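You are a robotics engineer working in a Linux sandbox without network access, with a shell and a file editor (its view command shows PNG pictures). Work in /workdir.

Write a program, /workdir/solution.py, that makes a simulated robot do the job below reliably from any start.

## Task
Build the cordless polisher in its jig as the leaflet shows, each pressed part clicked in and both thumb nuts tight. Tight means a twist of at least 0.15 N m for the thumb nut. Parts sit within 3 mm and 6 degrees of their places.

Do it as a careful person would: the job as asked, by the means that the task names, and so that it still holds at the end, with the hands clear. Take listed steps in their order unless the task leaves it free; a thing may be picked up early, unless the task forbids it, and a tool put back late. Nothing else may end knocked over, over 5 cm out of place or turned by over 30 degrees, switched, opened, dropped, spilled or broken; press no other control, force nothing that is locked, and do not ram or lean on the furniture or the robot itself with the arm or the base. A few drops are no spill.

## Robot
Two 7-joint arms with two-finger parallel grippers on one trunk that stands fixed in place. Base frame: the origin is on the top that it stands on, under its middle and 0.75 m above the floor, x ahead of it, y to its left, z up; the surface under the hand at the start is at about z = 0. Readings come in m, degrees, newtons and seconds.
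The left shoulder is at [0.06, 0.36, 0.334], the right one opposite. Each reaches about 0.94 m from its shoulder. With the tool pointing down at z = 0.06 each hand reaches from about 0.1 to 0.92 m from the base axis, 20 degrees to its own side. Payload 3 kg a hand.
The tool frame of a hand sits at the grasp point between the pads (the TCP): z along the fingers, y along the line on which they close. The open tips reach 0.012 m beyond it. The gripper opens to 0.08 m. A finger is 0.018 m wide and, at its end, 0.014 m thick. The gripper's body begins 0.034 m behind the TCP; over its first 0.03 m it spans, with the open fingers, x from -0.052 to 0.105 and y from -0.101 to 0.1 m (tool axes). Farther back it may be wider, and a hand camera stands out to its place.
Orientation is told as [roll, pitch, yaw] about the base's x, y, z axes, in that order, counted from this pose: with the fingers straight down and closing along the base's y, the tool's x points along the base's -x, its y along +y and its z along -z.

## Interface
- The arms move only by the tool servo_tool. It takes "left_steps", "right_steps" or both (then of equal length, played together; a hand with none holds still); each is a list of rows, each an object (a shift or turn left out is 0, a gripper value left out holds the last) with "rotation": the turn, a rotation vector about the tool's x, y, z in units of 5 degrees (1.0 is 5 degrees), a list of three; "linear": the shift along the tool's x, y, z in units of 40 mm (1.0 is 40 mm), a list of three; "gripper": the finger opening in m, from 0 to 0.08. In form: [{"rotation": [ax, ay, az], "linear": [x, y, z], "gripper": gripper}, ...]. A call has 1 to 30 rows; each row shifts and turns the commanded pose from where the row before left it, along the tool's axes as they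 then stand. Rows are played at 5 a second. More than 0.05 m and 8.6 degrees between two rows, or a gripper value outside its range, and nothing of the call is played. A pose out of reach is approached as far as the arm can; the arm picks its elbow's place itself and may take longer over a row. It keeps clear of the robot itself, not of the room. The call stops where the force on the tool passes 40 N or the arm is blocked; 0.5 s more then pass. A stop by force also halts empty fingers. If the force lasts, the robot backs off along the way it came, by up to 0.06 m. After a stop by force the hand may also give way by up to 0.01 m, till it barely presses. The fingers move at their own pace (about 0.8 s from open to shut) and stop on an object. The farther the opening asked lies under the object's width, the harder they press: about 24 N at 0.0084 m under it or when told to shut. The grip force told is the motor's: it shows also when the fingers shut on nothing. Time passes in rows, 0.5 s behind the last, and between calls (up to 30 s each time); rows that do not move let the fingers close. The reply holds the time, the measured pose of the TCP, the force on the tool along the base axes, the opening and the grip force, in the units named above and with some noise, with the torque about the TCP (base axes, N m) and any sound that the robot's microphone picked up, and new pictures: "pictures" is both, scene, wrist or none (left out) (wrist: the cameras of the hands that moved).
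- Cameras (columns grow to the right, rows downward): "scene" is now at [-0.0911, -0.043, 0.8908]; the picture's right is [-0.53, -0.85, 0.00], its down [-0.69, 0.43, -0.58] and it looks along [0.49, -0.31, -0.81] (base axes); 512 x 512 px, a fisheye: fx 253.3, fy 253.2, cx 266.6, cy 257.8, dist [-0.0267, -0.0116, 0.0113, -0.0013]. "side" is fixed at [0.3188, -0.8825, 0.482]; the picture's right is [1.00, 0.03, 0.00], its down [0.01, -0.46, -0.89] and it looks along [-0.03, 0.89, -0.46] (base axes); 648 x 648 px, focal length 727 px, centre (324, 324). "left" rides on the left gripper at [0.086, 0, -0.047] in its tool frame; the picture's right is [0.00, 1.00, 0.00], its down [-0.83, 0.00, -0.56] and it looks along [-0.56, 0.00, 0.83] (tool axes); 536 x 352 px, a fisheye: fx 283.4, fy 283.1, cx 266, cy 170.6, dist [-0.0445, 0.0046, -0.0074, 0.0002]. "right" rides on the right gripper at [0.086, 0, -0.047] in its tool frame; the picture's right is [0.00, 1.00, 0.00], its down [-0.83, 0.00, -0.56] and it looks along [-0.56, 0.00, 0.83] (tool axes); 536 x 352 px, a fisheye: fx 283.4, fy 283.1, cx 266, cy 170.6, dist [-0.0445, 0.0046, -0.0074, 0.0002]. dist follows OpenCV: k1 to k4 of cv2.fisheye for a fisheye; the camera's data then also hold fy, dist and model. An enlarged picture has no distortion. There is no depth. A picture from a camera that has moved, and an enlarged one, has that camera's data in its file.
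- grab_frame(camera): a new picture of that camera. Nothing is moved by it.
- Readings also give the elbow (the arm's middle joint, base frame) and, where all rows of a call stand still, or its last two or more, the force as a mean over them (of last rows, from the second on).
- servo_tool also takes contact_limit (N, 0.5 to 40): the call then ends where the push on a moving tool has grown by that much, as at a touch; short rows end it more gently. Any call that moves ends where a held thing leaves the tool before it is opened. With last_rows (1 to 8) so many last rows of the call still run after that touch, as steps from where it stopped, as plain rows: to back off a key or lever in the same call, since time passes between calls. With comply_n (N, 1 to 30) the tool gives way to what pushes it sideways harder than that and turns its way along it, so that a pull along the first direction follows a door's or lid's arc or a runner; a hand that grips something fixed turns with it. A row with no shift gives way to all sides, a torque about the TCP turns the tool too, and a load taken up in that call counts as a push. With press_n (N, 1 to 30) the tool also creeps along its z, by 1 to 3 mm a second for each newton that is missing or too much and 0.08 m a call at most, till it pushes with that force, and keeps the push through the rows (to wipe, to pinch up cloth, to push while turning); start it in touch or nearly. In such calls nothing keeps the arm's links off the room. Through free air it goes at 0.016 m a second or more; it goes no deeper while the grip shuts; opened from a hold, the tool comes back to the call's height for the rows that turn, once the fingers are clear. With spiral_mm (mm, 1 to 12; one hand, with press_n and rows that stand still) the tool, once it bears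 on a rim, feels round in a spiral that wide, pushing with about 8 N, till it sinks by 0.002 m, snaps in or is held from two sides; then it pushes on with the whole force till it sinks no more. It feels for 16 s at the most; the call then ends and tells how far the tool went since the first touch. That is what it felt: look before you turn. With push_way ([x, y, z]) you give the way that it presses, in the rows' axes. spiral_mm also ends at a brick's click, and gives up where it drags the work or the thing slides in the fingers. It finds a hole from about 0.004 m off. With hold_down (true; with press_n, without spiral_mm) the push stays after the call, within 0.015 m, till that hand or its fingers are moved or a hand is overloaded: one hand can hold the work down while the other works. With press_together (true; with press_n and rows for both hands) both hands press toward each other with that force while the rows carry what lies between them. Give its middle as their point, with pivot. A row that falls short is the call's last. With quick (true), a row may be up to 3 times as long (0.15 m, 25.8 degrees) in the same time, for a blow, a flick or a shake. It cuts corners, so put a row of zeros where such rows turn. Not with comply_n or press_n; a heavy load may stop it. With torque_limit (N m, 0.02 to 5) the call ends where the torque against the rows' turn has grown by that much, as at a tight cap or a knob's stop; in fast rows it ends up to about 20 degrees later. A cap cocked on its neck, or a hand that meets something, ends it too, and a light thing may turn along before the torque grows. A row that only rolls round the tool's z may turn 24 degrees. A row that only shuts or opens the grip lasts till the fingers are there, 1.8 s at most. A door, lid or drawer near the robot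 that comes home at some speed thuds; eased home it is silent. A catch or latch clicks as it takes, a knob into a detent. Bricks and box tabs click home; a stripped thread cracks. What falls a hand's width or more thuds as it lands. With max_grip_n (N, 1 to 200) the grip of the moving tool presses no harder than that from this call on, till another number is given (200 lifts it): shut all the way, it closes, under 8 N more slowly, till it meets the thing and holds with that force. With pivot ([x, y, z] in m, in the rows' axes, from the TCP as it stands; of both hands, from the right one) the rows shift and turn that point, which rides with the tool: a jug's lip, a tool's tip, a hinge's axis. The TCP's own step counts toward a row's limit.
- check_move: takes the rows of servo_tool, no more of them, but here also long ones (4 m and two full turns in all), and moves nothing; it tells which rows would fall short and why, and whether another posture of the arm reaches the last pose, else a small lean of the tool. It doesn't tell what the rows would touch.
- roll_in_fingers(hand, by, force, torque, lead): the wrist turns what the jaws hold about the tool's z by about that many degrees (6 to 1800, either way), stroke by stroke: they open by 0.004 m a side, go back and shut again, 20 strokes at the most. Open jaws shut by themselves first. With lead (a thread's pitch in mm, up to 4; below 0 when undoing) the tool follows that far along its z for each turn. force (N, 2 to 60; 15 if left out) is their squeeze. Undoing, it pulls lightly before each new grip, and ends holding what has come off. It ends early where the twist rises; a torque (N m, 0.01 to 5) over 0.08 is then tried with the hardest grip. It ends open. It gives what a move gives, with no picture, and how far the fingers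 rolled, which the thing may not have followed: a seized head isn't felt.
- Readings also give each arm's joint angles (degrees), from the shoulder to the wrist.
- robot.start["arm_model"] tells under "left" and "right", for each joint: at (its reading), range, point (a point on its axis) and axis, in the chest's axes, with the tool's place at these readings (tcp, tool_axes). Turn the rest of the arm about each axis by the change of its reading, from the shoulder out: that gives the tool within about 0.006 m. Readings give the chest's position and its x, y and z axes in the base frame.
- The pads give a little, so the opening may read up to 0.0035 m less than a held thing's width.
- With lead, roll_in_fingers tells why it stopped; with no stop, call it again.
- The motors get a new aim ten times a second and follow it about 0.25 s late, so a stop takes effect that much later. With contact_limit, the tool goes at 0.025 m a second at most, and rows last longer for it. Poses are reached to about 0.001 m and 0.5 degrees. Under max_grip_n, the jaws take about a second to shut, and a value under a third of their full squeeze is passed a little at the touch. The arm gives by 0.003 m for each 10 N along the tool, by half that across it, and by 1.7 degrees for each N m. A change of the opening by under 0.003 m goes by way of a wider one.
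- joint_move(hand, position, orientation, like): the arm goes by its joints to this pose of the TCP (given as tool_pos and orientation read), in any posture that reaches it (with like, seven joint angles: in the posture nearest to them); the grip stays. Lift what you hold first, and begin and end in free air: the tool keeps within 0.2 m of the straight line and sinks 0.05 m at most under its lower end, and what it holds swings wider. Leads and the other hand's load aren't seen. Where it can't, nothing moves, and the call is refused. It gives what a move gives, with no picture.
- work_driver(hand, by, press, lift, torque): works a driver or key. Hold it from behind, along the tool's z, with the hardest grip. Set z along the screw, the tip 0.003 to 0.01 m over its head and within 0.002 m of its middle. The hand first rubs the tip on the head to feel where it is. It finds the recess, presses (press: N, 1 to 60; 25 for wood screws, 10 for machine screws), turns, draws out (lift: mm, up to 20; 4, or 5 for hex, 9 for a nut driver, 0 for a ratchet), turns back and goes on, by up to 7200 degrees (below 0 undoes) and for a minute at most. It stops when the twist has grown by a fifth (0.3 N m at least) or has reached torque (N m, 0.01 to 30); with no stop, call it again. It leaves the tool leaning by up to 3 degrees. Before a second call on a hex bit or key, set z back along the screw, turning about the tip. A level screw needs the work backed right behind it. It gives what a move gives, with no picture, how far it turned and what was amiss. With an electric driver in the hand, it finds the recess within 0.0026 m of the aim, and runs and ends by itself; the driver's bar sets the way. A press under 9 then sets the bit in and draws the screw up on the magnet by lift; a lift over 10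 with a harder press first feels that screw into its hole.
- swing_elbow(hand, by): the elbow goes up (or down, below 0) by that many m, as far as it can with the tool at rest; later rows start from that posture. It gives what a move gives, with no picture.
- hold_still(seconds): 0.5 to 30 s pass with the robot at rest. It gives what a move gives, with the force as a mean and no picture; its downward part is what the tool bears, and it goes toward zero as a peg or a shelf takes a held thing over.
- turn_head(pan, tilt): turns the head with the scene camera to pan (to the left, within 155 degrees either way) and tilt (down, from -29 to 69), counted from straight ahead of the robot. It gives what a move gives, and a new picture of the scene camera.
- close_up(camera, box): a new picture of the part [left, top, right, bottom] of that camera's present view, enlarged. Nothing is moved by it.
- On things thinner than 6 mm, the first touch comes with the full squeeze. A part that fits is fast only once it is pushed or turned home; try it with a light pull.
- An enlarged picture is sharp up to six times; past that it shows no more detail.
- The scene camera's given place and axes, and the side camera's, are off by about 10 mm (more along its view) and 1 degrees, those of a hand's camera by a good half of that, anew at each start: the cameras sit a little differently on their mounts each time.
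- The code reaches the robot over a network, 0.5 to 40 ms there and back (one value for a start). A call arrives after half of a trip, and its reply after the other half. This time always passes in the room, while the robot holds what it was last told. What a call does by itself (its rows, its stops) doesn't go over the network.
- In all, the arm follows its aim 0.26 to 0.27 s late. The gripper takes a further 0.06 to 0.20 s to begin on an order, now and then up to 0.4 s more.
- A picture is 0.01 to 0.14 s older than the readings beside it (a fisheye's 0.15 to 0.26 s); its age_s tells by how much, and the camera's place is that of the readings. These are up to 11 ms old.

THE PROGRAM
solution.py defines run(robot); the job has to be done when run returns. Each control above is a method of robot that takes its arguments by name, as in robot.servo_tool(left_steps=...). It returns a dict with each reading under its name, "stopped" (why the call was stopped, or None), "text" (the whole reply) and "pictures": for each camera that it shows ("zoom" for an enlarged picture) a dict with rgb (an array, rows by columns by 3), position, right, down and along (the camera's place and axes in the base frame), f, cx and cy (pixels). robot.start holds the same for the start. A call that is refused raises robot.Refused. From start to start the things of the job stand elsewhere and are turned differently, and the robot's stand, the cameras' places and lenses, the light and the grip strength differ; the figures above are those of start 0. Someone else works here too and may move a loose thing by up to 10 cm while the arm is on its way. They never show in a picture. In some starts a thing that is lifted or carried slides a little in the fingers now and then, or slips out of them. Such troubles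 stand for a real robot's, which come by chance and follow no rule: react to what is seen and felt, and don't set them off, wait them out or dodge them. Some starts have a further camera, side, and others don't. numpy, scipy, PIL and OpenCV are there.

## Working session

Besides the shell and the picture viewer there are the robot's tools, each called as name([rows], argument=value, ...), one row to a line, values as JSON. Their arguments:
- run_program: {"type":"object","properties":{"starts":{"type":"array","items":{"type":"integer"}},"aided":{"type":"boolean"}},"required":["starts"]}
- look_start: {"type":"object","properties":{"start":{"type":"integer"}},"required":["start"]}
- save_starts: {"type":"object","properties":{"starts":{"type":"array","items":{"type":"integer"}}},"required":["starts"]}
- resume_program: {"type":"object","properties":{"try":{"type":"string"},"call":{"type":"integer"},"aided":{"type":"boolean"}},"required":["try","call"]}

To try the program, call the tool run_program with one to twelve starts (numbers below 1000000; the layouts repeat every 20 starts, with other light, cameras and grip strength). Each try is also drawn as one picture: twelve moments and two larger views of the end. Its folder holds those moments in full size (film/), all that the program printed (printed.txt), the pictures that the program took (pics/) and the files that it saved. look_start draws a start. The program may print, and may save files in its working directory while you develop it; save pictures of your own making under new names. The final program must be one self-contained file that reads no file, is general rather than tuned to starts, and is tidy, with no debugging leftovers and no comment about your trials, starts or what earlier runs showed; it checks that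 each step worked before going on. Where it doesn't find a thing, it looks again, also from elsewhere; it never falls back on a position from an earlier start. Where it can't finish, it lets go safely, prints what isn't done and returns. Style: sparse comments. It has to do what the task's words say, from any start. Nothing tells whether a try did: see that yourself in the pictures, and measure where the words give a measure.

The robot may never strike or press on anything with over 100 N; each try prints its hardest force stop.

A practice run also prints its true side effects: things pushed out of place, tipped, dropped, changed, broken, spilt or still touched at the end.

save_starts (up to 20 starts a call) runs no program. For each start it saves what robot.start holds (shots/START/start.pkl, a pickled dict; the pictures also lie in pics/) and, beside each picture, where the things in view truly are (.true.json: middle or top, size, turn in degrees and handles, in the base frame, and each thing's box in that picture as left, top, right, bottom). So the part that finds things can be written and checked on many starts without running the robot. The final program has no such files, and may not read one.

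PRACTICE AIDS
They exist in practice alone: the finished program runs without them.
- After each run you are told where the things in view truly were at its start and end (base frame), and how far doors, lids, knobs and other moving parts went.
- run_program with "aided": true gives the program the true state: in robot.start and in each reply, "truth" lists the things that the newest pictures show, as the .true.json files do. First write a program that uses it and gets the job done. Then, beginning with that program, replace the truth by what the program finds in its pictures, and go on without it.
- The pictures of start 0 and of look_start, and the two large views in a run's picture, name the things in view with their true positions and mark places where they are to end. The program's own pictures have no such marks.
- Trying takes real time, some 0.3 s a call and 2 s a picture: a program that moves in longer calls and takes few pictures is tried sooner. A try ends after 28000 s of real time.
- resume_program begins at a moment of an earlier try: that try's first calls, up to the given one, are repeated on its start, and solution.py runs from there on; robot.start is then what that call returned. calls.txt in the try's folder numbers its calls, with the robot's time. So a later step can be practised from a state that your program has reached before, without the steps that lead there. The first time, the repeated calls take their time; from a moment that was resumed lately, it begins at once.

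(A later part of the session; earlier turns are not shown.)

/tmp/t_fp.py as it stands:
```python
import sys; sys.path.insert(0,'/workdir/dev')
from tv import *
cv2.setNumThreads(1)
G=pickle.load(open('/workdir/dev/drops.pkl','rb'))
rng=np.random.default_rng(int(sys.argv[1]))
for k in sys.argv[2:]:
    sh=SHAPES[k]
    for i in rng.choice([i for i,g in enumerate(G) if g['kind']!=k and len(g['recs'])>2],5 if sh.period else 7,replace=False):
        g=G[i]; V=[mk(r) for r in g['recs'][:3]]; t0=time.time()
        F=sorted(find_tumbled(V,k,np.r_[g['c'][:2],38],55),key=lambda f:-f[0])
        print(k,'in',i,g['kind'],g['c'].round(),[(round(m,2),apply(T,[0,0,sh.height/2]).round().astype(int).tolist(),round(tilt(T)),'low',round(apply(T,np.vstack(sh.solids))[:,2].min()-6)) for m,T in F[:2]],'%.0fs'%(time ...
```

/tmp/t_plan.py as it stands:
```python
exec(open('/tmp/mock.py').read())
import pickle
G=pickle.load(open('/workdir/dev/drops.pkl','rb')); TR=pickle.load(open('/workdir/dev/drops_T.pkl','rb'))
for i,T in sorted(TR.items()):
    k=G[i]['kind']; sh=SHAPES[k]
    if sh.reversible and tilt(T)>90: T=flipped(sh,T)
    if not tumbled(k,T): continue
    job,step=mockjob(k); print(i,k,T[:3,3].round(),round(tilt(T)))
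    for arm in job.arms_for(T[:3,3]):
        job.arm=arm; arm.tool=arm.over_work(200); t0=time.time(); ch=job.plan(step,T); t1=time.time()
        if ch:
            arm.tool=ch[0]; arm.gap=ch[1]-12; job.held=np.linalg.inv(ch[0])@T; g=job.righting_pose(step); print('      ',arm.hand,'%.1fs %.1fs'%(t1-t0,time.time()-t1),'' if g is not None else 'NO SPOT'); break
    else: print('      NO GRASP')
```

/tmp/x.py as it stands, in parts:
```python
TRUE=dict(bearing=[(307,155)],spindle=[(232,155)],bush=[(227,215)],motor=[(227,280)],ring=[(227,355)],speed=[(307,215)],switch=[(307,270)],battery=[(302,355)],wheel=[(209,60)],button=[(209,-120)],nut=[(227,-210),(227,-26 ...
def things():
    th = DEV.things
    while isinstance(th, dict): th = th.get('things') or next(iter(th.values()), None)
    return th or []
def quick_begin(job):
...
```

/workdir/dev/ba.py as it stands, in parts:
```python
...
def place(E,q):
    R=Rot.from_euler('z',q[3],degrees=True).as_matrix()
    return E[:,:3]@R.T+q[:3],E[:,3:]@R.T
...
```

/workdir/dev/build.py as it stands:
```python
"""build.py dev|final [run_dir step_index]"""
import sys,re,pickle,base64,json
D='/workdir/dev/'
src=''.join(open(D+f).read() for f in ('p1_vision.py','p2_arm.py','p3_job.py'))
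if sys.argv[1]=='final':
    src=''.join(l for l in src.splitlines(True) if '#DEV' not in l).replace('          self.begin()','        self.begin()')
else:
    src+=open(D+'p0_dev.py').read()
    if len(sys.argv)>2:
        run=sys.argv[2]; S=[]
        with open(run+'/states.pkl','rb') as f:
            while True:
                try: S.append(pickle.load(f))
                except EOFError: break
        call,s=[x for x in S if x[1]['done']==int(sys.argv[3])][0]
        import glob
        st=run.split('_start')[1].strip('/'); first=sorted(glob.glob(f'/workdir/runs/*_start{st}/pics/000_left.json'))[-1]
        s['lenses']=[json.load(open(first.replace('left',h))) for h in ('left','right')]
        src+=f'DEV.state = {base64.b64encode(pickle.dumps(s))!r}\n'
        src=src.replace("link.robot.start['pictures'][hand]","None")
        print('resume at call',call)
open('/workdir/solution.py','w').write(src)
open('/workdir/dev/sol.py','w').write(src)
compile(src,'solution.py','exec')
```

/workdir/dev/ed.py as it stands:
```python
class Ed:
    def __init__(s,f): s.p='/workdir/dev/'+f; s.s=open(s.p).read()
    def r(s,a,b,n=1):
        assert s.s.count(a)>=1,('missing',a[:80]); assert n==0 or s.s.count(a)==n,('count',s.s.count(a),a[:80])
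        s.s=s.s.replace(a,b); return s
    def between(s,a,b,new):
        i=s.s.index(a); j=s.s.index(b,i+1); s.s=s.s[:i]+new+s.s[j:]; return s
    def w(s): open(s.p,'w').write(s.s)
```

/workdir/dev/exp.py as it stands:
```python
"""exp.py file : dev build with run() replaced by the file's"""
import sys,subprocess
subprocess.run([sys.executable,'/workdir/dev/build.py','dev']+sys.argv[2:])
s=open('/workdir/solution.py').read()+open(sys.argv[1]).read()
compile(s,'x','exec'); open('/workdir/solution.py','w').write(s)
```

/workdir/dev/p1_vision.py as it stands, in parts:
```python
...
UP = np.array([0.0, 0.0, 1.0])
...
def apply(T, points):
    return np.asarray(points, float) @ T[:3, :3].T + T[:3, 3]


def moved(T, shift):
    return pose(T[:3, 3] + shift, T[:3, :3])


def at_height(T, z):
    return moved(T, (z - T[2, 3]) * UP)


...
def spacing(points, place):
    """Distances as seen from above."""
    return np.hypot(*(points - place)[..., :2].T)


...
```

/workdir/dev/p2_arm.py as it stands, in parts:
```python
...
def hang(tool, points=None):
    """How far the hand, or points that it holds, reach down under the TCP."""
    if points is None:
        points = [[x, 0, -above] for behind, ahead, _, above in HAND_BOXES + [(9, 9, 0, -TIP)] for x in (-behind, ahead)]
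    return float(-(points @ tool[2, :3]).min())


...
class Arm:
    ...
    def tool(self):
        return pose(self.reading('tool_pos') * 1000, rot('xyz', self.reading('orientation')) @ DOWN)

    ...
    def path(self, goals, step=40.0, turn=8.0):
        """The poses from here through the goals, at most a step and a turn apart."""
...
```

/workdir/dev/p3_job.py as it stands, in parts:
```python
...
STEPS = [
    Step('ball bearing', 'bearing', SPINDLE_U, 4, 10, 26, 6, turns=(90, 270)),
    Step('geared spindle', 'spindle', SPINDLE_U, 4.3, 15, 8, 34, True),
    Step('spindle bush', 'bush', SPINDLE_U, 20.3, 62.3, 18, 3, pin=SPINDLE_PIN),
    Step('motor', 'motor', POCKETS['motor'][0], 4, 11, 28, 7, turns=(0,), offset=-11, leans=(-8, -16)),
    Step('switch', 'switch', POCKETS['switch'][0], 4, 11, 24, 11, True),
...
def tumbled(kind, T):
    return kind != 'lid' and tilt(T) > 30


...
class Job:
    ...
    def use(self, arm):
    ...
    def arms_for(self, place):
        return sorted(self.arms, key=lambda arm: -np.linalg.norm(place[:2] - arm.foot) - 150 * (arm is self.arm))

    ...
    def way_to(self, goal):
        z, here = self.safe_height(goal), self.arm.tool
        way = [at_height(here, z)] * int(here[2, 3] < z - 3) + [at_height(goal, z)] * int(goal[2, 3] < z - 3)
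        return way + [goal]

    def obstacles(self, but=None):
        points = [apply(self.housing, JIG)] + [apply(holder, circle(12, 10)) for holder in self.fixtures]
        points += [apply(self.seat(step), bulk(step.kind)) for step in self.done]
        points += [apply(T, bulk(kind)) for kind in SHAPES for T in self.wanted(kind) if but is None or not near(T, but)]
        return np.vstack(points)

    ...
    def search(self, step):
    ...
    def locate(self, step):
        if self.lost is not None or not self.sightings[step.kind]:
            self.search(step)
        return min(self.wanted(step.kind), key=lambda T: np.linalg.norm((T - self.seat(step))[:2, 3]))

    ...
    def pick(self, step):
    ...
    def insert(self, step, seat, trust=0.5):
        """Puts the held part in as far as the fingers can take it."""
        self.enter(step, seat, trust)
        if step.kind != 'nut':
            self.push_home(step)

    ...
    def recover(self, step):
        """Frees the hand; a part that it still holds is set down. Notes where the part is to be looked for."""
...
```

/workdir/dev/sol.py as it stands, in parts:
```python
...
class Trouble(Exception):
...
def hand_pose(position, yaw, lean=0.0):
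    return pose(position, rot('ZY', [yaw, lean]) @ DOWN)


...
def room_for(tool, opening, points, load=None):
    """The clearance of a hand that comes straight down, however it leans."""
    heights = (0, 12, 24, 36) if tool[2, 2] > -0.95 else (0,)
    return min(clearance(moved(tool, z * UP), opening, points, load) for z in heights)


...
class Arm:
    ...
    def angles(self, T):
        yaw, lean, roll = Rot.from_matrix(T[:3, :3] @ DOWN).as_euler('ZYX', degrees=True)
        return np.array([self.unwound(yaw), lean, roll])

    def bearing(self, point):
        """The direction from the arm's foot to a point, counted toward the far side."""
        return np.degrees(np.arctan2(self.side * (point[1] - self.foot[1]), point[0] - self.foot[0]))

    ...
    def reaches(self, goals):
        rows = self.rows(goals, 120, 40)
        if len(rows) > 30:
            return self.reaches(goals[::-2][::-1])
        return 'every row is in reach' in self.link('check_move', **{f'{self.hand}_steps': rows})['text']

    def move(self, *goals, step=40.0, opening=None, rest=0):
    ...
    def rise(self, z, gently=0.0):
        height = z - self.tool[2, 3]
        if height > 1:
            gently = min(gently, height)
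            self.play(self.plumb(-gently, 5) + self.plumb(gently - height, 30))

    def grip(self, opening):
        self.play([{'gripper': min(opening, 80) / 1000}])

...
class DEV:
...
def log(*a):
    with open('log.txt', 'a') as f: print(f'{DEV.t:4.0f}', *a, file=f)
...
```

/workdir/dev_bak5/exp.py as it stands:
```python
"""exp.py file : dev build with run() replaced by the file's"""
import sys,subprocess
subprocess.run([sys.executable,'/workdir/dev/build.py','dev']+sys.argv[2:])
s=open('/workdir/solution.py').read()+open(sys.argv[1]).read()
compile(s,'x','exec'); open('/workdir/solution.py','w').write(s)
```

```bash
pkill -f t_fp.py; cd /workdir/dev; cat > /tmp/e.py <<'E'
import sys; sys.path.insert(0,'/workdir/dev')
from ed import Ed
e=Ed('p2_arm.py')
e.r('''    """The least distance from the hand with its load, or from their way down, to any of the points."""
    x, y, z = apply(np.linalg.inv(tool), points).T
''','''    """The least distance, up to 12, from the hand with its load, or from their way down, to any of the points."""
    bottom = tool[2, 3] - max(hang(tool), hang(tool, load))
    x, y, z = apply(np.linalg.inv(tool), points[points[:, 2] > bottom - 12]).T
''')
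e.r("initial=100))","initial=12))")
e.w()
e=Ed('p3_job.py')
e.r("        for yaw in range(0, 360, 5):\n","        for yaw in range(0, 360, 5 if shape.period or abs(T[2, 2]) < 0.7 else 15):\n")
e.w()
E
python /tmp/e.py; python build.py dev; python /tmp/t_plan.py | grep -c plan;  python /tmp/t_plan.py | grep "s .*s"; cat /workdir/runs/033_start49/calls.txt | head -3; ls /workdir/runs/033_start49
```

```text
12
       right 1.9s 0.3s 
       left 6.6s 0.6s 
       right 4.9s 0.2s 
       right 4.4s 0.2s 
       right 2.6s 0.1s 
       left 1.3s 0.7s 
       left 1.9s 0.3s 
       left 5.2s 1.0s 
       left 8.4s 0.6s 
       right 2.7s 0.9s 
       right 5.9s 0.5s 
       right 2.0s 0.1s NO SPOT
1 1.4 s servo_tool
2 3.1 s servo_tool
3 6.5 s joint_move
calls.txt
film
film.png
log.txt
pics
printed.txt
solution.py
states.pkl
views.pkl
```

```bash
cd /workdir; sed -n '1,/job.homes = /p' /tmp/drop.py > /tmp/base.py; cat /tmp/base.py > /tmp/x.py; cat >> /tmp/x.py <<'E'
KINDS = ['bearing', 'bush', 'motor', 'switch', 'speed', 'battery', 'ring', 'nut', 'button', 'wheel', 'plate', 'pad']
_leads = Job.leads
Job.leads = lambda self, step, place: islice(_leads(self, step, place), 2)
def truth_line(job, step, place):
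    job.link('grab_frame', camera='scene')
    th = [t for t in things() if t['name'] in step.name]
    if not th: return log('   TRUE unseen')
    t = min(th, key=lambda t: np.linalg.norm(np.array(t['centre'][:2]) * 1000 - place[:2]))
    log('   TRUE', np.array(t['centre']) * 1000, 'yaw', t.get('yaw'), 'tilt', t.get('tilt'))
    return t
def toss(job, step, rng):
    arm = job.arm; here = arm.tool[:3, 3]
    for _ in range(20):
        spot = np.array([rng.uniform(240, 290), rng.uniform(150, 260) if arm.side > 0 else rng.uniform(-290, -200), 0])
        if step.kind in ('wheel', 'button'): spot = np.array([225, rng.uniform(-90, 20), 0])
        if spacing(job.obstacles(), spot).min() < 18: continue
        goal = hand_pose(spot, arm.side * (arm.bearing(spot) + 175), rng.uniform(55, 65))
        goal = at_height(goal, 60)
        while room_for(goal, 60, job.obstacles()) < 8 or goal[2, 3] < hang(goal) + 16: goal = moved(goal, 5 * UP)
        if arm.reaches(job.way_to(goal)): break
    arm.move(*job.way_to(goal), step=25, rest=1)
    log('   TOSS', goal[:3, 3], arm.angles(goal))
    arm.grip(arm.gap + 14); job.link.events.add('left the tool')
    raise Trouble('tossed')
def run(robot):
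    import os, re
    job = Job(robot); quick_begin(job)
    m = re.search(r'start(\d+)', os.getcwd()); log(os.getcwd())
    n = int(m[1]) if m else int(robot.start['left_tool_pos'][0] * 1e4)
    rng = np.random.default_rng(n + SEED)
    for kind in (KINDS[n % 12], KINDS[(n + 5) % 12], KINDS[(n + 3) % 12]):
        step = next(s for s in STEPS if s.kind == kind); count = 0
        for rep in range(3):
            if DEV.t > BUDGET or count > 0: break
            log('==', step.name, 'call', DEV.count); job.setbacks = 0; dropped = False; ok = False
            while job.setbacks < 7:
                try:
                    T = job.locate(step); job.use(job.arms_for(T[:3, 3])[0])
                    count += tumbled(kind, T)
                    job.pick(step)
                    if dropped: ok = True; job.link.events.clear(); raise Trouble('fine')
                    dropped = True; toss(job, step, rng)
                except Trouble as t:
                    log('TROUBLE', t); job.recover(step); job.setbacks += 7 if isinstance(t, Lost) else 1
                    truth_line(job, step, job.lost if job.lost is not None else job.arm.tool[:3, 3])
                if ok: break
            log('RESULT', kind, ok, 'setbacks', job.setbacks, 'tumbled', count)
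            if not ok: job.lost = None; job.sightings[kind] = []; break
            try: job.search(step)
            except Trouble: break
        job.lost = None
    job.arm.rise(250)
SEED, BUDGET = 0, 400
E
python dev/exp.py /tmp/x.py
```

```text
(no output)
```

run_program(starts=[1,2,3,4,5,6,7,8,9,10,11,12], aided=true)

```text
start 1: the program ran to its end; ended at 408 s after 265 calls; force stops 0; side effects: none; picture: runs/034_start1/film.png
truly, at the start (base frame, m): ball bearing middle [0.307, 0.155, 0.012], turned -90.0 degrees; spindle bush middle [0.227, 0.215, 0.012], turned -90.0 degrees; motor middle [0.227, 0.285, 0.017], turned -90.0 degrees; battery pack middle [0.302, 0.355, 0.016], turned -90.0 degrees; top shell middle [0.316, -0.327, 0.018], turned -90.0 degrees; balance ring middle [0.227, 0.355, 0.012], turned -90.0 degrees; geared spindle middle [0.232, 0.155, 0.035], turned -90.0 degrees; speed control middle [0.307, 0.215, 0.028], turned -90.0 degrees; switch middle [0.307, 0.27, 0.028], turned -90.0 degrees; thumb nut middle [0.227, -0.21, 0.012], turned -90.0 degrees; thumb nut middle [0.227, -0.265, 0.012], turned -90.0 degrees; speed wheel middle [0.209, 0.06, 0.012], turned -90.0 degrees; power button middle [0.209, -0.12, 0.012], turned -90.0 degrees; backing plate middle [0.23, -0.345, 0.02], turned -90.0 degrees; polishing pad middle [0.23, -0.43, 0.017], turned -90.0 degrees; white helmet right vent slider middle [0.702, -0.182, 0.246], slid to -0.0 (shut 0.0, open 0.009)
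truly, at the end (base frame, m): ball bearing middle [0.307, 0.155, 0.012], turned -90.0 degrees; spindle bush middle [0.228, 0.215, 0.012], turned 132.0 degrees; motor middle [0.227, 0.285, 0.017], turned -90.0 degrees; battery pack middle [0.302, 0.355, 0.016], turned -90.0 degrees; top shell middle [0.316, -0.327, 0.018], turned -90.0 degrees; balance ring middle [0.226, 0.355, 0.012], turned -105.0 degrees; geared spindle middle [0.232, 0.155, 0.035], turned -90.0 degrees; speed control middle [0.307, 0.215, 0.028], turned -90.0 degrees; switch middle [0.307, 0.27, 0.028], turned -90.0 degrees; thumb nut middle [0.227, -0.21, 0.012], turned -90.0 degrees; thumb nut middle [0.227, -0.265, 0.012], turned -90.0 degrees; speed wheel middle [0.209, 0.06, 0.012], turned -90.0 degrees; power button middle [0.209, -0.12, 0.012], turned -90.0 degrees; backing plate middle [0.23, -0.345, 0.02], turned -90.0 degrees; polishing pad middle [0.23, -0.43, 0.017], turned -90.0 degrees; polisher leaflet middle [0.474, 0.376, 0.133], turned -88.0 degrees
truly, parts that move: white helmet right vent slider slides from 0 (shut) to 9 (open) mm: -0 at the start, -0 to -0 on the way, -0 at the end; red helmet visor turns from 0 (shut) to 75 (open) degrees: 39.6 at the start, 39.6 to 39.6 on the way, 39.6 at the end

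start 2: the program ran to its end; ended at 410 s after 306 calls; force stops 1, the hardest at 40 N; side effects: none; picture: runs/034_start2/film.png
truly, at the start (base frame, m): ball bearing middle [0.307, 0.155, 0.012], turned -90.0 degrees; spindle bush middle [0.227, 0.215, 0.012], turned -90.0 degrees; motor middle [0.227, 0.285, 0.017], turned -90.0 degrees; battery pack middle [0.302, 0.355, 0.016], turned -90.0 degrees; top shell middle [0.316, -0.327, 0.018], turned -90.0 degrees; balance ring middle [0.227, 0.355, 0.012], turned -90.0 degrees; geared spindle middle [0.232, 0.155, 0.035], turned -90.0 degrees; speed control middle [0.307, 0.215, 0.028], turned -90.0 degrees; switch middle [0.307, 0.27, 0.028], turned -90.0 degrees; thumb nut middle [0.227, -0.21, 0.012], turned -90.0 degrees; thumb nut middle [0.227, -0.265, 0.012], turned -90.0 degrees; speed wheel middle [0.209, 0.06, 0.012], turned -90.0 degrees; power button middle [0.209, -0.12, 0.012], turned -90.0 degrees; backing plate middle [0.23, -0.345, 0.02], turned -90.0 degrees; polishing pad middle [0.23, -0.43, 0.017], turned -90.0 degrees; white helmet right vent slider middle [0.702, -0.182, 0.246], slid to -0.0 (shut 0.0, open 0.009)
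truly, at the end (base frame, m): ball bearing middle [0.307, 0.155, 0.012], turned -90.0 degrees; spindle bush middle [0.227, 0.215, 0.012], turned -90.0 degrees; motor middle [0.227, 0.285, 0.017], turned -90.0 degrees; battery pack middle [0.302, 0.355, 0.016], turned -90.0 degrees; top shell middle [0.316, -0.327, 0.018], turned -90.0 degrees; balance ring middle [0.227, 0.355, 0.012], turned -90.0 degrees; geared spindle middle [0.232, 0.155, 0.035], turned -90.0 degrees; speed control middle [0.307, 0.215, 0.028], turned -90.0 degrees; switch middle [0.307, 0.27, 0.028], turned -90.0 degrees; thumb nut middle [0.227, -0.21, 0.012], turned -83.0 degrees; thumb nut middle [0.206, -0.202, 0.015], turned -120.0 degrees; speed wheel middle [0.209, 0.06, 0.012], turned -90.0 degrees; power button middle [0.209, -0.12, 0.012], turned -90.0 degrees; backing plate middle [0.23, -0.345, 0.02], turned -90.0 degrees; polishing pad middle [0.23, -0.43, 0.017], turned -90.0 degrees; paper cup middle [0.414, -0.227, 0.028], turned -90.0 degrees
truly, parts that move: white helmet right vent slider slides from 0 (shut) to 9 (open) mm: -0 at the start, -0 to -0 on the way, -0 at the end; red helmet visor turns from 0 (shut) to 75 (open) degrees: 39.6 at the start, 39.6 to 39.6 on the way, 39.6 at the end

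start 3: the program crashed; ended at 190 s after 95 calls; force stops 0; side effects: polisher button is still touched; picture: runs/034_start3/film.png
truly, at the start (base frame, m): ball bearing middle [0.307, 0.155, 0.012], turned -90.0 degrees; spindle bush middle [0.227, 0.215, 0.012], turned -90.0 degrees; motor middle [0.227, 0.285, 0.017], turned -90.0 degrees; battery pack middle [0.302, 0.355, 0.016], turned -90.0 degrees; top shell middle [0.316, -0.327, 0.018], turned -90.0 degrees; balance ring middle [0.227, 0.355, 0.012], turned -90.0 degrees; geared spindle middle [0.232, 0.155, 0.035], turned -90.0 degrees; speed control middle [0.307, 0.215, 0.028], turned -90.0 degrees; switch middle [0.307, 0.27, 0.028], turned -90.0 degrees; thumb nut middle [0.227, -0.21, 0.012], turned -90.0 degrees; thumb nut middle [0.227, -0.265, 0.012], turned -90.0 degrees; speed wheel middle [0.209, 0.06, 0.012], turned -90.0 degrees; power button middle [0.209, -0.12, 0.012], turned -90.0 degrees; backing plate middle [0.23, -0.345, 0.02], turned -90.0 degrees; polishing pad middle [0.23, -0.43, 0.017], turned -90.0 degrees; white helmet right vent slider middle [0.702, -0.182, 0.246], slid to -0.0 (shut 0.0, open 0.009)
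truly, at the end (base frame, m): ball bearing middle [0.307, 0.155, 0.012], turned -90.0 degrees; spindle bush middle [0.227, 0.215, 0.012], turned -90.0 degrees; motor middle [0.227, 0.285, 0.017], turned -90.0 degrees; battery pack middle [0.302, 0.355, 0.016], turned -90.0 degrees; top shell middle [0.316, -0.327, 0.018], turned -90.0 degrees; balance ring middle [0.227, 0.355, 0.012], turned -90.0 degrees; geared spindle middle [0.232, 0.155, 0.035], turned -90.0 degrees; speed control middle [0.307, 0.215, 0.028], turned -90.0 degrees; switch middle [0.263, 0.157, 0.014], turned -117.0 degrees; thumb nut middle [0.227, -0.21, 0.012], turned -90.0 degrees; thumb nut middle [0.227, -0.265, 0.012], turned -90.0 degrees; speed wheel middle [0.209, 0.06, 0.012], turned -90.0 degrees; power button middle [0.216, -0.059, 0.013], turned -120.0 degrees; backing plate middle [0.23, -0.345, 0.02], turned -90.0 degrees; polishing pad middle [0.23, -0.43, 0.017], turned -90.0 degrees; polisher housing middle [0.272, -0.03, 0.03], turned -90.0 degrees
truly, parts that move: white helmet right vent slider slides from 0 (shut) to 9 (open) mm: -0 at the start, -0 to -0 on the way, -0 at the end; red helmet right vent slider slides from 0 (shut) to 9 (open) mm: -0 at the start, -0 to -0 on the way, -0 at the end
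Traceback (most recent call last):
  File "solution.py", line 1878, in run
    dropped = True; toss(job, step, rng)
                    ~~~~^^^^^^^^^^^^^^^^
  File "solution.py", line 1857, in toss
    arm.move(*job.way_to(goal), step=25, rest=1)
                         ^^^^
UnboundLocalError: cannot access local variable 'goal' where it is not associated with a value

start 4: the program ran to its end; ended at 848 s after 259 calls; force stops 0; side effects: none; picture: runs/034_start4/film.png
truly, at the start (base frame, m): ball bearing middle [0.307, 0.155, 0.012], turned -90.0 degrees; spindle bush middle [0.227, 0.215, 0.012], turned -90.0 degrees; motor middle [0.227, 0.285, 0.017], turned -90.0 degrees; battery pack middle [0.302, 0.355, 0.016], turned -90.0 degrees; top shell middle [0.316, -0.327, 0.018], turned -90.0 degrees; balance ring middle [0.227, 0.355, 0.012], turned -90.0 degrees; geared spindle middle [0.232, 0.155, 0.035], turned -90.0 degrees; speed control middle [0.307, 0.215, 0.028], turned -90.0 degrees; switch middle [0.307, 0.27, 0.028], turned -90.0 degrees; thumb nut middle [0.227, -0.21, 0.012], turned -90.0 degrees; thumb nut middle [0.227, -0.265, 0.012], turned -90.0 degrees; speed wheel middle [0.209, 0.06, 0.012], turned -90.0 degrees; power button middle [0.209, -0.12, 0.012], turned -90.0 degrees; backing plate middle [0.23, -0.345, 0.02], turned -90.0 degrees; polishing pad middle [0.23, -0.43, 0.017], turned -90.0 degrees; white helmet right vent slider middle [0.702, -0.182, 0.246], slid to -0.0 (shut 0.0, open 0.009)
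truly, at the end (base frame, m): ball bearing middle [0.307, 0.155, 0.012], turned -90.0 degrees; spindle bush middle [0.227, 0.215, 0.012], turned -90.0 degrees; motor middle [0.227, 0.285, 0.017], turned -90.0 degrees; battery pack middle [0.302, 0.355, 0.016], turned -90.0 degrees; top shell middle [0.316, -0.327, 0.018], turned -90.0 degrees; balance ring middle [0.227, 0.355, 0.012], turned -90.0 degrees; geared spindle middle [0.232, 0.155, 0.035], turned -90.0 degrees; speed control middle [0.25, 0.22, 0.015], turned -108.0 degrees; switch middle [0.307, 0.27, 0.028], turned -90.0 degrees; thumb nut middle [0.227, -0.21, 0.012], turned -90.0 degrees; thumb nut middle [0.227, -0.265, 0.012], turned -90.0 degrees; speed wheel middle [0.209, 0.06, 0.012], turned -90.0 degrees; power button middle [0.209, -0.12, 0.012], turned -90.0 degrees; backing plate middle [0.23, -0.345, 0.02], turned -90.0 degrees; polishing pad middle [0.23, -0.43, 0.017], turned -90.0 degrees; polisher leaflet middle [0.468, 0.375, 0.133], turned -90.0 degrees
truly, parts that move: white helmet right vent slider slides from 0 (shut) to 9 (open) mm: -0 at the start, -0 to -0 on the way, -0 at the end; red helmet right vent slider slides from 0 (shut) to 9 (open) mm: -0 at the start, -0 to -0 on the way, -0 at the end

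start 5: the program ran to its end; ended at 487 s after 375 calls; force stops 0; side effects: none; picture: runs/034_start5/film.png
truly, at the start (base frame, m): ball bearing middle [0.307, 0.155, 0.012], turned -90.0 degrees; spindle bush middle [0.227, 0.215, 0.012], turned -90.0 degrees; motor middle [0.227, 0.285, 0.017], turned -90.0 degrees; battery pack middle [0.302, 0.355, 0.016], turned -90.0 degrees; top shell middle [0.316, -0.327, 0.018], turned -90.0 degrees; balance ring middle [0.227, 0.355, 0.012], turned -90.0 degrees; geared spindle middle [0.232, 0.155, 0.035], turned -90.0 degrees; speed control middle [0.307, 0.215, 0.028], turned -90.0 degrees; switch middle [0.307, 0.27, 0.028], turned -90.0 degrees; thumb nut middle [0.227, -0.21, 0.012], turned -90.0 degrees; thumb nut middle [0.227, -0.265, 0.012], turned -90.0 degrees; speed wheel middle [0.209, 0.06, 0.012], turned -90.0 degrees; power button middle [0.209, -0.12, 0.012], turned -90.0 degrees; backing plate middle [0.23, -0.345, 0.02], turned -90.0 degrees; polishing pad middle [0.23, -0.43, 0.017], turned -90.0 degrees; red helmet right vent slider middle [0.643, 0.419, 0.207], slid to -0.0 (shut 0.0, open 0.009)
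truly, at the end (base frame, m): ball bearing middle [0.307, 0.155, 0.012], turned -90.0 degrees; spindle bush middle [0.227, 0.215, 0.012], turned -90.0 degrees; motor middle [0.227, 0.285, 0.017], turned -90.0 degrees; battery pack middle [0.302, 0.354, 0.016], turned -90.0 degrees; top shell middle [0.316, -0.327, 0.018], turned -90.0 degrees; balance ring middle [0.227, 0.355, 0.012], turned -90.0 degrees; geared spindle middle [0.232, 0.155, 0.035], turned -90.0 degrees; speed control middle [0.307, 0.215, 0.028], turned -90.0 degrees; switch middle [0.307, 0.27, 0.028], turned -90.0 degrees; thumb nut middle [0.227, -0.21, 0.012], turned -90.0 degrees; thumb nut middle [0.227, -0.265, 0.012], turned -90.0 degrees; speed wheel middle [0.209, 0.06, 0.012], turned -90.0 degrees; power button middle [0.209, -0.12, 0.012], turned -90.0 degrees; backing plate middle [0.253, -0.365, 0.02], turned -80.0 degrees; polishing pad middle [0.23, -0.43, 0.017], turned -90.0 degrees; paper cup middle [0.414, -0.227, 0.028], turned -90.0 degrees
truly, parts that move: red helmet right vent slider slides from 0 (shut) to 9 (open) mm: -0 at the start, -0 to -0 on the way, -0 at the end; white helmet right vent slider slides from 0 (shut) to 9 (open) mm: -0 at the start, -0 to -0 on the way, -0 at the end
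backing plate: the arm fell short

start 6: the program ran to its end; ended at 444 s after 747 calls; force stops 0; side effects: none; picture: runs/034_start6/film.png
truly, at the start (base frame, m): ball bearing middle [0.307, 0.155, 0.012], turned -90.0 degrees; spindle bush middle [0.227, 0.215, 0.012], turned -90.0 degrees; motor middle [0.227, 0.285, 0.017], turned -90.0 degrees; battery pack middle [0.302, 0.355, 0.016], turned -90.0 degrees; top shell middle [0.316, -0.327, 0.018], turned -90.0 degrees; balance ring middle [0.227, 0.355, 0.012], turned -90.0 degrees; geared spindle middle [0.232, 0.155, 0.035], turned -90.0 degrees; speed control middle [0.307, 0.215, 0.028], turned -90.0 degrees; switch middle [0.307, 0.27, 0.028], turned -90.0 degrees; thumb nut middle [0.227, -0.21, 0.012], turned -90.0 degrees; thumb nut middle [0.227, -0.265, 0.012], turned -90.0 degrees; speed wheel middle [0.209, 0.06, 0.012], turned -90.0 degrees; power button middle [0.209, -0.12, 0.012], turned -90.0 degrees; backing plate middle [0.23, -0.345, 0.02], turned -90.0 degrees; polishing pad middle [0.23, -0.43, 0.017], turned -90.0 degrees; white helmet right vent slider middle [0.702, -0.182, 0.246], slid to -0.0 (shut 0.0, open 0.009)
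truly, at the end (base frame, m): ball bearing middle [0.307, 0.155, 0.012], turned -90.0 degrees; spindle bush middle [0.227, 0.215, 0.012], turned -90.0 degrees; motor middle [0.227, 0.285, 0.017], turned -90.0 degrees; battery pack middle [0.302, 0.355, 0.016], turned -90.0 degrees; top shell middle [0.316, -0.327, 0.018], turned -90.0 degrees; balance ring middle [0.226, 0.356, 0.012], turned 173.0 degrees; geared spindle middle [0.232, 0.155, 0.035], turned -90.0 degrees; speed control middle [0.307, 0.215, 0.028], turned -91.0 degrees; switch middle [0.307, 0.27, 0.028], turned -90.0 degrees; thumb nut middle [0.227, -0.21, 0.012], turned -90.0 degrees; thumb nut middle [0.227, -0.265, 0.012], turned -90.0 degrees; speed wheel middle [0.209, 0.06, 0.012], turned -90.0 degrees; power button middle [0.209, -0.12, 0.012], turned -90.0 degrees; backing plate middle [0.23, -0.345, 0.02], turned -90.0 degrees; polishing pad middle [0.231, -0.43, 0.017], turned -94.0 degrees; yellow polishing cloth middle [0.449, -0.365, 0.004]
truly, parts that move: white helmet right vent slider slides from 0 (shut) to 9 (open) mm: -0 at the start, -0 to -0 on the way, -0 at the end; red helmet right vent slider slides from 0 (shut) to 9 (open) mm: -0 at the start, -0 to -0 on the way, -0 at the end

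start 7: the program ran to its end; ended at 611 s after 354 calls; force stops 0; side effects: none; picture: runs/034_start7/film.png
truly, at the start (base frame, m): ball bearing middle [0.307, 0.155, 0.012], turned -90.0 degrees; spindle bush middle [0.227, 0.215, 0.012], turned -90.0 degrees; motor middle [0.227, 0.285, 0.017], turned -90.0 degrees; battery pack middle [0.302, 0.355, 0.016], turned -90.0 degrees; top shell middle [0.316, -0.327, 0.018], turned -90.0 degrees; balance ring middle [0.227, 0.355, 0.012], turned -90.0 degrees; geared spindle middle [0.232, 0.155, 0.035], turned -90.0 degrees; speed control middle [0.307, 0.215, 0.028], turned -90.0 degrees; switch middle [0.307, 0.27, 0.028], turned -90.0 degrees; thumb nut middle [0.227, -0.21, 0.012], turned -90.0 degrees; thumb nut middle [0.227, -0.265, 0.012], turned -90.0 degrees; speed wheel middle [0.209, 0.06, 0.012], turned -90.0 degrees; power button middle [0.209, -0.12, 0.012], turned -90.0 degrees; backing plate middle [0.23, -0.345, 0.02], turned -90.0 degrees; polishing pad middle [0.23, -0.43, 0.017], turned -90.0 degrees; white helmet right vent slider middle [0.702, -0.182, 0.246], slid to -0.0 (shut 0.0, open 0.009)
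truly, at the end (base frame, m): ball bearing middle [0.307, 0.155, 0.012], turned -90.0 degrees; spindle bush middle [0.227, 0.215, 0.012], turned -90.0 degrees; motor middle [0.227, 0.285, 0.017], turned -90.0 degrees; battery pack middle [0.302, 0.355, 0.016], turned -90.0 degrees; top shell middle [0.316, -0.327, 0.018], turned -90.0 degrees; balance ring middle [0.227, 0.355, 0.012], turned -90.0 degrees; geared spindle middle [0.232, 0.155, 0.035], turned -90.0 degrees; speed control middle [0.307, 0.215, 0.028], turned -90.0 degrees; switch middle [0.307, 0.27, 0.028], turned -90.0 degrees; thumb nut middle [0.227, -0.21, 0.012], turned -83.0 degrees; thumb nut middle [0.226, -0.21, 0.024], turned -108.0 degrees; speed wheel middle [0.209, 0.06, 0.012], turned -90.0 degrees; power button middle [0.209, -0.12, 0.012], turned -90.0 degrees; backing plate middle [0.23, -0.345, 0.02], turned -90.0 degrees; polishing pad middle [0.23, -0.43, 0.017], turned -90.0 degrees; paper cup middle [0.414, -0.227, 0.028], turned -90.0 degrees
truly, parts that move: white helmet right vent slider slides from 0 (shut) to 9 (open) mm: -0 at the start, -0 to -0 on the way, -0 at the end; red helmet right vent slider slides from 0 (shut) to 9 (open) mm: -0 at the start, -0 to -0 on the way, -0 at the end

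start 8: the program crashed; ended at 94 s after 51 calls; force stops 0; side effects: polisher button is still touched; picture: runs/034_start8/film.png
truly, at the start (base frame, m): ball bearing middle [0.307, 0.155, 0.012], turned -90.0 degrees; spindle bush middle [0.227, 0.215, 0.012], turned -90.0 degrees; motor middle [0.227, 0.285, 0.017], turned -90.0 degrees; battery pack middle [0.302, 0.355, 0.016], turned -90.0 degrees; top shell middle [0.316, -0.327, 0.018], turned -90.0 degrees; balance ring middle [0.227, 0.355, 0.012], turned -90.0 degrees; geared spindle middle [0.232, 0.155, 0.035], turned -90.0 degrees; speed control middle [0.307, 0.215, 0.028], turned -90.0 degrees; switch middle [0.307, 0.27, 0.028], turned -90.0 degrees; thumb nut middle [0.227, -0.21, 0.012], turned -90.0 degrees; thumb nut middle [0.227, -0.265, 0.012], turned -90.0 degrees; speed wheel middle [0.209, 0.06, 0.012], turned -90.0 degrees; power button middle [0.209, -0.12, 0.012], turned -90.0 degrees; backing plate middle [0.23, -0.345, 0.02], turned -90.0 degrees; polishing pad middle [0.23, -0.43, 0.017], turned -90.0 degrees; white helmet right vent slider middle [0.702, -0.182, 0.246], slid to -0.0 (shut 0.0, open 0.009)
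truly, at the end (base frame, m): ball bearing middle [0.307, 0.155, 0.012], turned -90.0 degrees; spindle bush middle [0.227, 0.215, 0.012], turned -90.0 degrees; motor middle [0.227, 0.285, 0.017], turned -90.0 degrees; battery pack middle [0.302, 0.355, 0.016], turned -90.0 degrees; top shell middle [0.316, -0.327, 0.018], turned -90.0 degrees; balance ring middle [0.227, 0.355, 0.012], turned -90.0 degrees; geared spindle middle [0.232, 0.155, 0.035], turned -90.0 degrees; speed control middle [0.307, 0.215, 0.028], turned -90.0 degrees; switch middle [0.307, 0.27, 0.028], turned -90.0 degrees; thumb nut middle [0.227, -0.21, 0.012], turned -90.0 degrees; thumb nut middle [0.227, -0.265, 0.012], turned -90.0 degrees; speed wheel middle [0.209, 0.06, 0.012], turned -90.0 degrees; power button middle [0.209, -0.12, 0.012], turned -90.0 degrees; backing plate middle [0.23, -0.345, 0.02], turned -90.0 degrees; polishing pad middle [0.23, -0.43, 0.017], turned -90.0 degrees; polisher housing middle [0.272, -0.03, 0.03], turned -90.0 degrees
truly, parts that move: white helmet right vent slider slides from 0 (shut) to 9 (open) mm: -0 at the start, -0 to -0 on the way, -0 at the end; red helmet right vent slider slides from 0 (shut) to 9 (open) mm: -0 at the start, -0 to -0 on the way, -0 at the end
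Traceback (most recent call last):
  File "solution.py", line 1878, in run
    dropped = True; toss(job, step, rng)
                    ~~~~^^^^^^^^^^^^^^^^
  File "solution.py", line 1857, in toss
    arm.move(*job.way_to(goal), step=25, rest=1)
                         ^^^^
UnboundLocalError: cannot access local variable 'goal' where it is not associated with a value

start 9: the program crashed; ended at 84 s after 46 calls; force stops 0; side effects: polisher dial is still touched; picture: runs/034_start9/film.png
truly, at the start (base frame, m): ball bearing middle [0.307, 0.155, 0.012], turned -90.0 degrees; spindle bush middle [0.227, 0.215, 0.012], turned -90.0 degrees; motor middle [0.227, 0.285, 0.017], turned -90.0 degrees; battery pack middle [0.302, 0.355, 0.016], turned -90.0 degrees; top shell middle [0.316, -0.327, 0.018], turned -90.0 degrees; balance ring middle [0.227, 0.355, 0.012], turned -90.0 degrees; geared spindle middle [0.232, 0.155, 0.035], turned -90.0 degrees; speed control middle [0.307, 0.215, 0.028], turned -90.0 degrees; switch middle [0.307, 0.27, 0.028], turned -90.0 degrees; thumb nut middle [0.227, -0.21, 0.012], turned -90.0 degrees; thumb nut middle [0.227, -0.265, 0.012], turned -90.0 degrees; speed wheel middle [0.209, 0.06, 0.012], turned -90.0 degrees; power button middle [0.209, -0.12, 0.012], turned -90.0 degrees; backing plate middle [0.23, -0.345, 0.02], turned -90.0 degrees; polishing pad middle [0.23, -0.43, 0.017], turned -90.0 degrees; white helmet right vent slider middle [0.702, -0.182, 0.246], slid to -0.0 (shut 0.0, open 0.009)
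truly, at the end (base frame, m): ball bearing middle [0.307, 0.155, 0.012], turned -90.0 degrees; spindle bush middle [0.227, 0.215, 0.012], turned -90.0 degrees; motor middle [0.227, 0.285, 0.017], turned -90.0 degrees; battery pack middle [0.302, 0.355, 0.016], turned -90.0 degrees; top shell middle [0.316, -0.327, 0.018], turned -90.0 degrees; balance ring middle [0.227, 0.355, 0.012], turned -90.0 degrees; geared spindle middle [0.232, 0.155, 0.035], turned -90.0 degrees; speed control middle [0.307, 0.215, 0.028], turned -90.0 degrees; switch middle [0.307, 0.27, 0.028], turned -90.0 degrees; thumb nut middle [0.227, -0.21, 0.012], turned -90.0 degrees; thumb nut middle [0.227, -0.265, 0.012], turned -90.0 degrees; speed wheel middle [0.209, 0.059, 0.012], turned -88.0 degrees; power button middle [0.209, -0.12, 0.012], turned -90.0 degrees; backing plate middle [0.23, -0.345, 0.02], turned -90.0 degrees; polishing pad middle [0.23, -0.43, 0.017], turned -90.0 degrees; polisher board middle [0.272, -0.03, 0.009], turned -90.0 degrees
truly, parts that move: white helmet right vent slider slides from 0 (shut) to 9 (open) mm: -0 at the start, -0 to -0 on the way, -0 at the end; red helmet right vent slider slides from 0 (shut) to 9 (open) mm: -0 at the start, -0 to -0 on the way, -0 at the end
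Traceback (most recent call last):
  File "solution.py", line 1878, in run
    dropped = True; toss(job, step, rng)
                    ~~~~^^^^^^^^^^^^^^^^
  File "solution.py", line 1857, in toss
    arm.move(*job.way_to(goal), step=25, rest=1)
                         ^^^^
UnboundLocalError: cannot access local variable 'goal' where it is not associated with a value

start 10: the program ran to its end; ended at 810 s after 435 calls; force stops 0; side effects: none; picture: runs/034_start10/film.png
truly, at the start (base frame, m): ball bearing middle [0.307, 0.155, 0.012], turned -90.0 degrees; spindle bush middle [0.227, 0.215, 0.012], turned -90.0 degrees; motor middle [0.227, 0.285, 0.017], turned -90.0 degrees; battery pack middle [0.302, 0.355, 0.016], turned -90.0 degrees; top shell middle [0.316, -0.327, 0.018], turned -90.0 degrees; balance ring middle [0.227, 0.355, 0.012], turned -90.0 degrees; geared spindle middle [0.232, 0.155, 0.035], turned -90.0 degrees; speed control middle [0.307, 0.215, 0.028], turned -90.0 degrees; switch middle [0.307, 0.27, 0.028], turned -90.0 degrees; thumb nut middle [0.227, -0.21, 0.012], turned -90.0 degrees; thumb nut middle [0.227, -0.265, 0.012], turned -90.0 degrees; speed wheel middle [0.209, 0.06, 0.012], turned -90.0 degrees; power button middle [0.209, -0.12, 0.012], turned -90.0 degrees; backing plate middle [0.23, -0.345, 0.02], turned -90.0 degrees; polishing pad middle [0.23, -0.43, 0.017], turned -90.0 degrees; red helmet right vent slider middle [0.643, 0.419, 0.207], slid to -0.0 (shut 0.0, open 0.009)
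truly, at the end (base frame, m): ball bearing middle [0.307, 0.155, 0.012], turned -90.0 degrees; spindle bush middle [0.227, 0.215, 0.012], turned -90.0 degrees; motor middle [0.227, 0.285, 0.017], turned -90.0 degrees; battery pack middle [0.302, 0.355, 0.016], turned -90.0 degrees; top shell middle [0.316, -0.327, 0.018], turned -90.0 degrees; balance ring middle [0.227, 0.355, 0.012], turned -90.0 degrees; geared spindle middle [0.226, 0.158, 0.036], turned -94.0 degrees; speed control middle [0.307, 0.215, 0.028], turned -90.0 degrees; switch middle [0.225, 0.126, 0.014], turned 44.0 degrees; thumb nut middle [0.227, -0.21, 0.012], turned -90.0 degrees; thumb nut middle [0.227, -0.265, 0.012], turned -90.0 degrees; speed wheel middle [0.209, 0.06, 0.012], turned -90.0 degrees; power button middle [0.209, -0.12, 0.012], turned -90.0 degrees; backing plate middle [0.25, -0.373, 0.02], turned -46.0 degrees; polishing pad middle [0.23, -0.43, 0.017], turned -90.0 degrees; polisher housing middle [0.272, -0.03, 0.03], turned -90.0 degrees
truly, parts that move: red helmet right vent slider slides from 0 (shut) to 9 (open) mm: -0 at the start, -0 to -0 on the way, -0 at the end; white helmet right vent slider slides from 0 (shut) to 9 (open) mm: -0 at the start, -0 to -0 on the way, -0 at the end

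start 11: the program ran to its end; ended at 653 s after 1034 calls; force stops 0; side effects: polisher leaflet on the floor; picture: runs/034_start11/film.png
truly, at the start (base frame, m): ball bearing middle [0.307, 0.155, 0.012], turned -90.0 degrees; spindle bush middle [0.227, 0.215, 0.012], turned -90.0 degrees; motor middle [0.227, 0.285, 0.017], turned -90.0 degrees; battery pack middle [0.302, 0.355, 0.016], turned -90.0 degrees; top shell middle [0.316, -0.327, 0.018], turned -90.0 degrees; balance ring middle [0.227, 0.355, 0.012], turned -90.0 degrees; geared spindle middle [0.232, 0.155, 0.035], turned -90.0 degrees; speed control middle [0.307, 0.215, 0.028], turned -90.0 degrees; switch middle [0.307, 0.27, 0.028], turned -90.0 degrees; thumb nut middle [0.227, -0.21, 0.012], turned -90.0 degrees; thumb nut middle [0.227, -0.265, 0.012], turned -90.0 degrees; speed wheel middle [0.209, 0.06, 0.012], turned -90.0 degrees; power button middle [0.209, -0.12, 0.012], turned -90.0 degrees; backing plate middle [0.23, -0.345, 0.02], turned -90.0 degrees; polishing pad middle [0.23, -0.43, 0.017], turned -90.0 degrees; red helmet right vent slider middle [0.643, 0.419, 0.207], slid to -0.0 (shut 0.0, open 0.009)
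truly, at the end (base frame, m): ball bearing middle [0.307, 0.155, 0.012], turned -90.0 degrees; spindle bush middle [0.227, 0.215, 0.012], turned -90.0 degrees; motor middle [0.227, 0.285, 0.017], turned -90.0 degrees; battery pack middle [0.302, 0.355, 0.016], turned -90.0 degrees; top shell middle [0.316, -0.327, 0.018], turned -90.0 degrees; balance ring middle [0.227, 0.355, 0.012], turned -90.0 degrees; geared spindle middle [0.232, 0.155, 0.035], turned -90.0 degrees; speed control middle [0.31, 0.192, 0.015], turned -43.0 degrees; switch middle [0.307, 0.27, 0.028], turned -90.0 degrees; thumb nut middle [0.227, -0.21, 0.012], turned -90.0 degrees; thumb nut middle [0.227, -0.265, 0.012], turned -90.0 degrees; speed wheel middle [0.209, 0.06, 0.012], turned -90.0 degrees; power button middle [0.209, -0.12, 0.012], turned -90.0 degrees; backing plate middle [0.23, -0.345, 0.02], turned -90.0 degrees; polishing pad middle [0.228, -0.429, 0.017], turned -93.0 degrees; chin strap ring middle [0.451, 0.095, 0.005], turned -90.0 degrees
truly, parts that move: red helmet right vent slider slides from 0 (shut) to 9 (open) mm: -0 at the start, -0 to -0 on the way, -0 at the end; white helmet visor turns from 0 (shut) to 75 (open) degrees: -0 at the start, -0 to -0 on the way, -0 at the end

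start 12: the program ran to its end; ended at 424 s after 293 calls; force stops 0; side effects: none; picture: runs/034_start12/film.png
truly, at the start (base frame, m): ball bearing middle [0.307, 0.155, 0.012], turned -90.0 degrees; spindle bush middle [0.227, 0.215, 0.012], turned -90.0 degrees; motor middle [0.227, 0.285, 0.017], turned -90.0 degrees; battery pack middle [0.302, 0.355, 0.016], turned -90.0 degrees; top shell middle [0.316, -0.327, 0.018], turned -90.0 degrees; balance ring middle [0.227, 0.355, 0.012], turned -90.0 degrees; geared spindle middle [0.232, 0.155, 0.035], turned -90.0 degrees; speed control middle [0.307, 0.215, 0.028], turned -90.0 degrees; switch middle [0.307, 0.27, 0.028], turned -90.0 degrees; thumb nut middle [0.227, -0.21, 0.012], turned -90.0 degrees; thumb nut middle [0.227, -0.265, 0.012], turned -90.0 degrees; speed wheel middle [0.209, 0.06, 0.012], turned -90.0 degrees; power button middle [0.209, -0.12, 0.012], turned -90.0 degrees; backing plate middle [0.23, -0.345, 0.02], turned -90.0 degrees; polishing pad middle [0.23, -0.43, 0.017], turned -90.0 degrees; white helmet right vent slider middle [0.702, -0.182, 0.246], slid to -0.0 (shut 0.0, open 0.009)
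truly, at the end (base frame, m): ball bearing middle [0.308, 0.155, 0.012], turned 167.0 degrees; spindle bush middle [0.227, 0.215, 0.012], turned -90.0 degrees; motor middle [0.227, 0.285, 0.017], turned -90.0 degrees; battery pack middle [0.301, 0.355, 0.016], turned -90.0 degrees; top shell middle [0.316, -0.327, 0.018], turned -90.0 degrees; balance ring middle [0.227, 0.355, 0.012], turned -90.0 degrees; geared spindle middle [0.232, 0.155, 0.035], turned -90.0 degrees; speed control middle [0.308, 0.245, 0.017], turned -92.0 degrees; switch middle [0.307, 0.282, 0.028], turned -90.0 degrees; thumb nut middle [0.227, -0.21, 0.012], turned -90.0 degrees; thumb nut middle [0.227, -0.265, 0.012], turned -90.0 degrees; speed wheel middle [0.209, 0.06, 0.012], turned -90.0 degrees; power button middle [0.209, -0.12, 0.012], turned -90.0 degrees; backing plate middle [0.23, -0.345, 0.02], turned -90.0 degrees; polishing pad middle [0.23, -0.43, 0.017], turned -90.0 degrees; polisher leaflet middle [0.468, 0.375, 0.133], turned -90.0 degrees
truly, parts that move: white helmet right vent slider slides from 0 (shut) to 9 (open) mm: -0 at the start, -0 to -0 on the way, -0 at the end; red helmet right vent slider slides from 0 (shut) to 9 (open) mm: -0 at the start, -0 to -0 on the way, -0 at the end
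```

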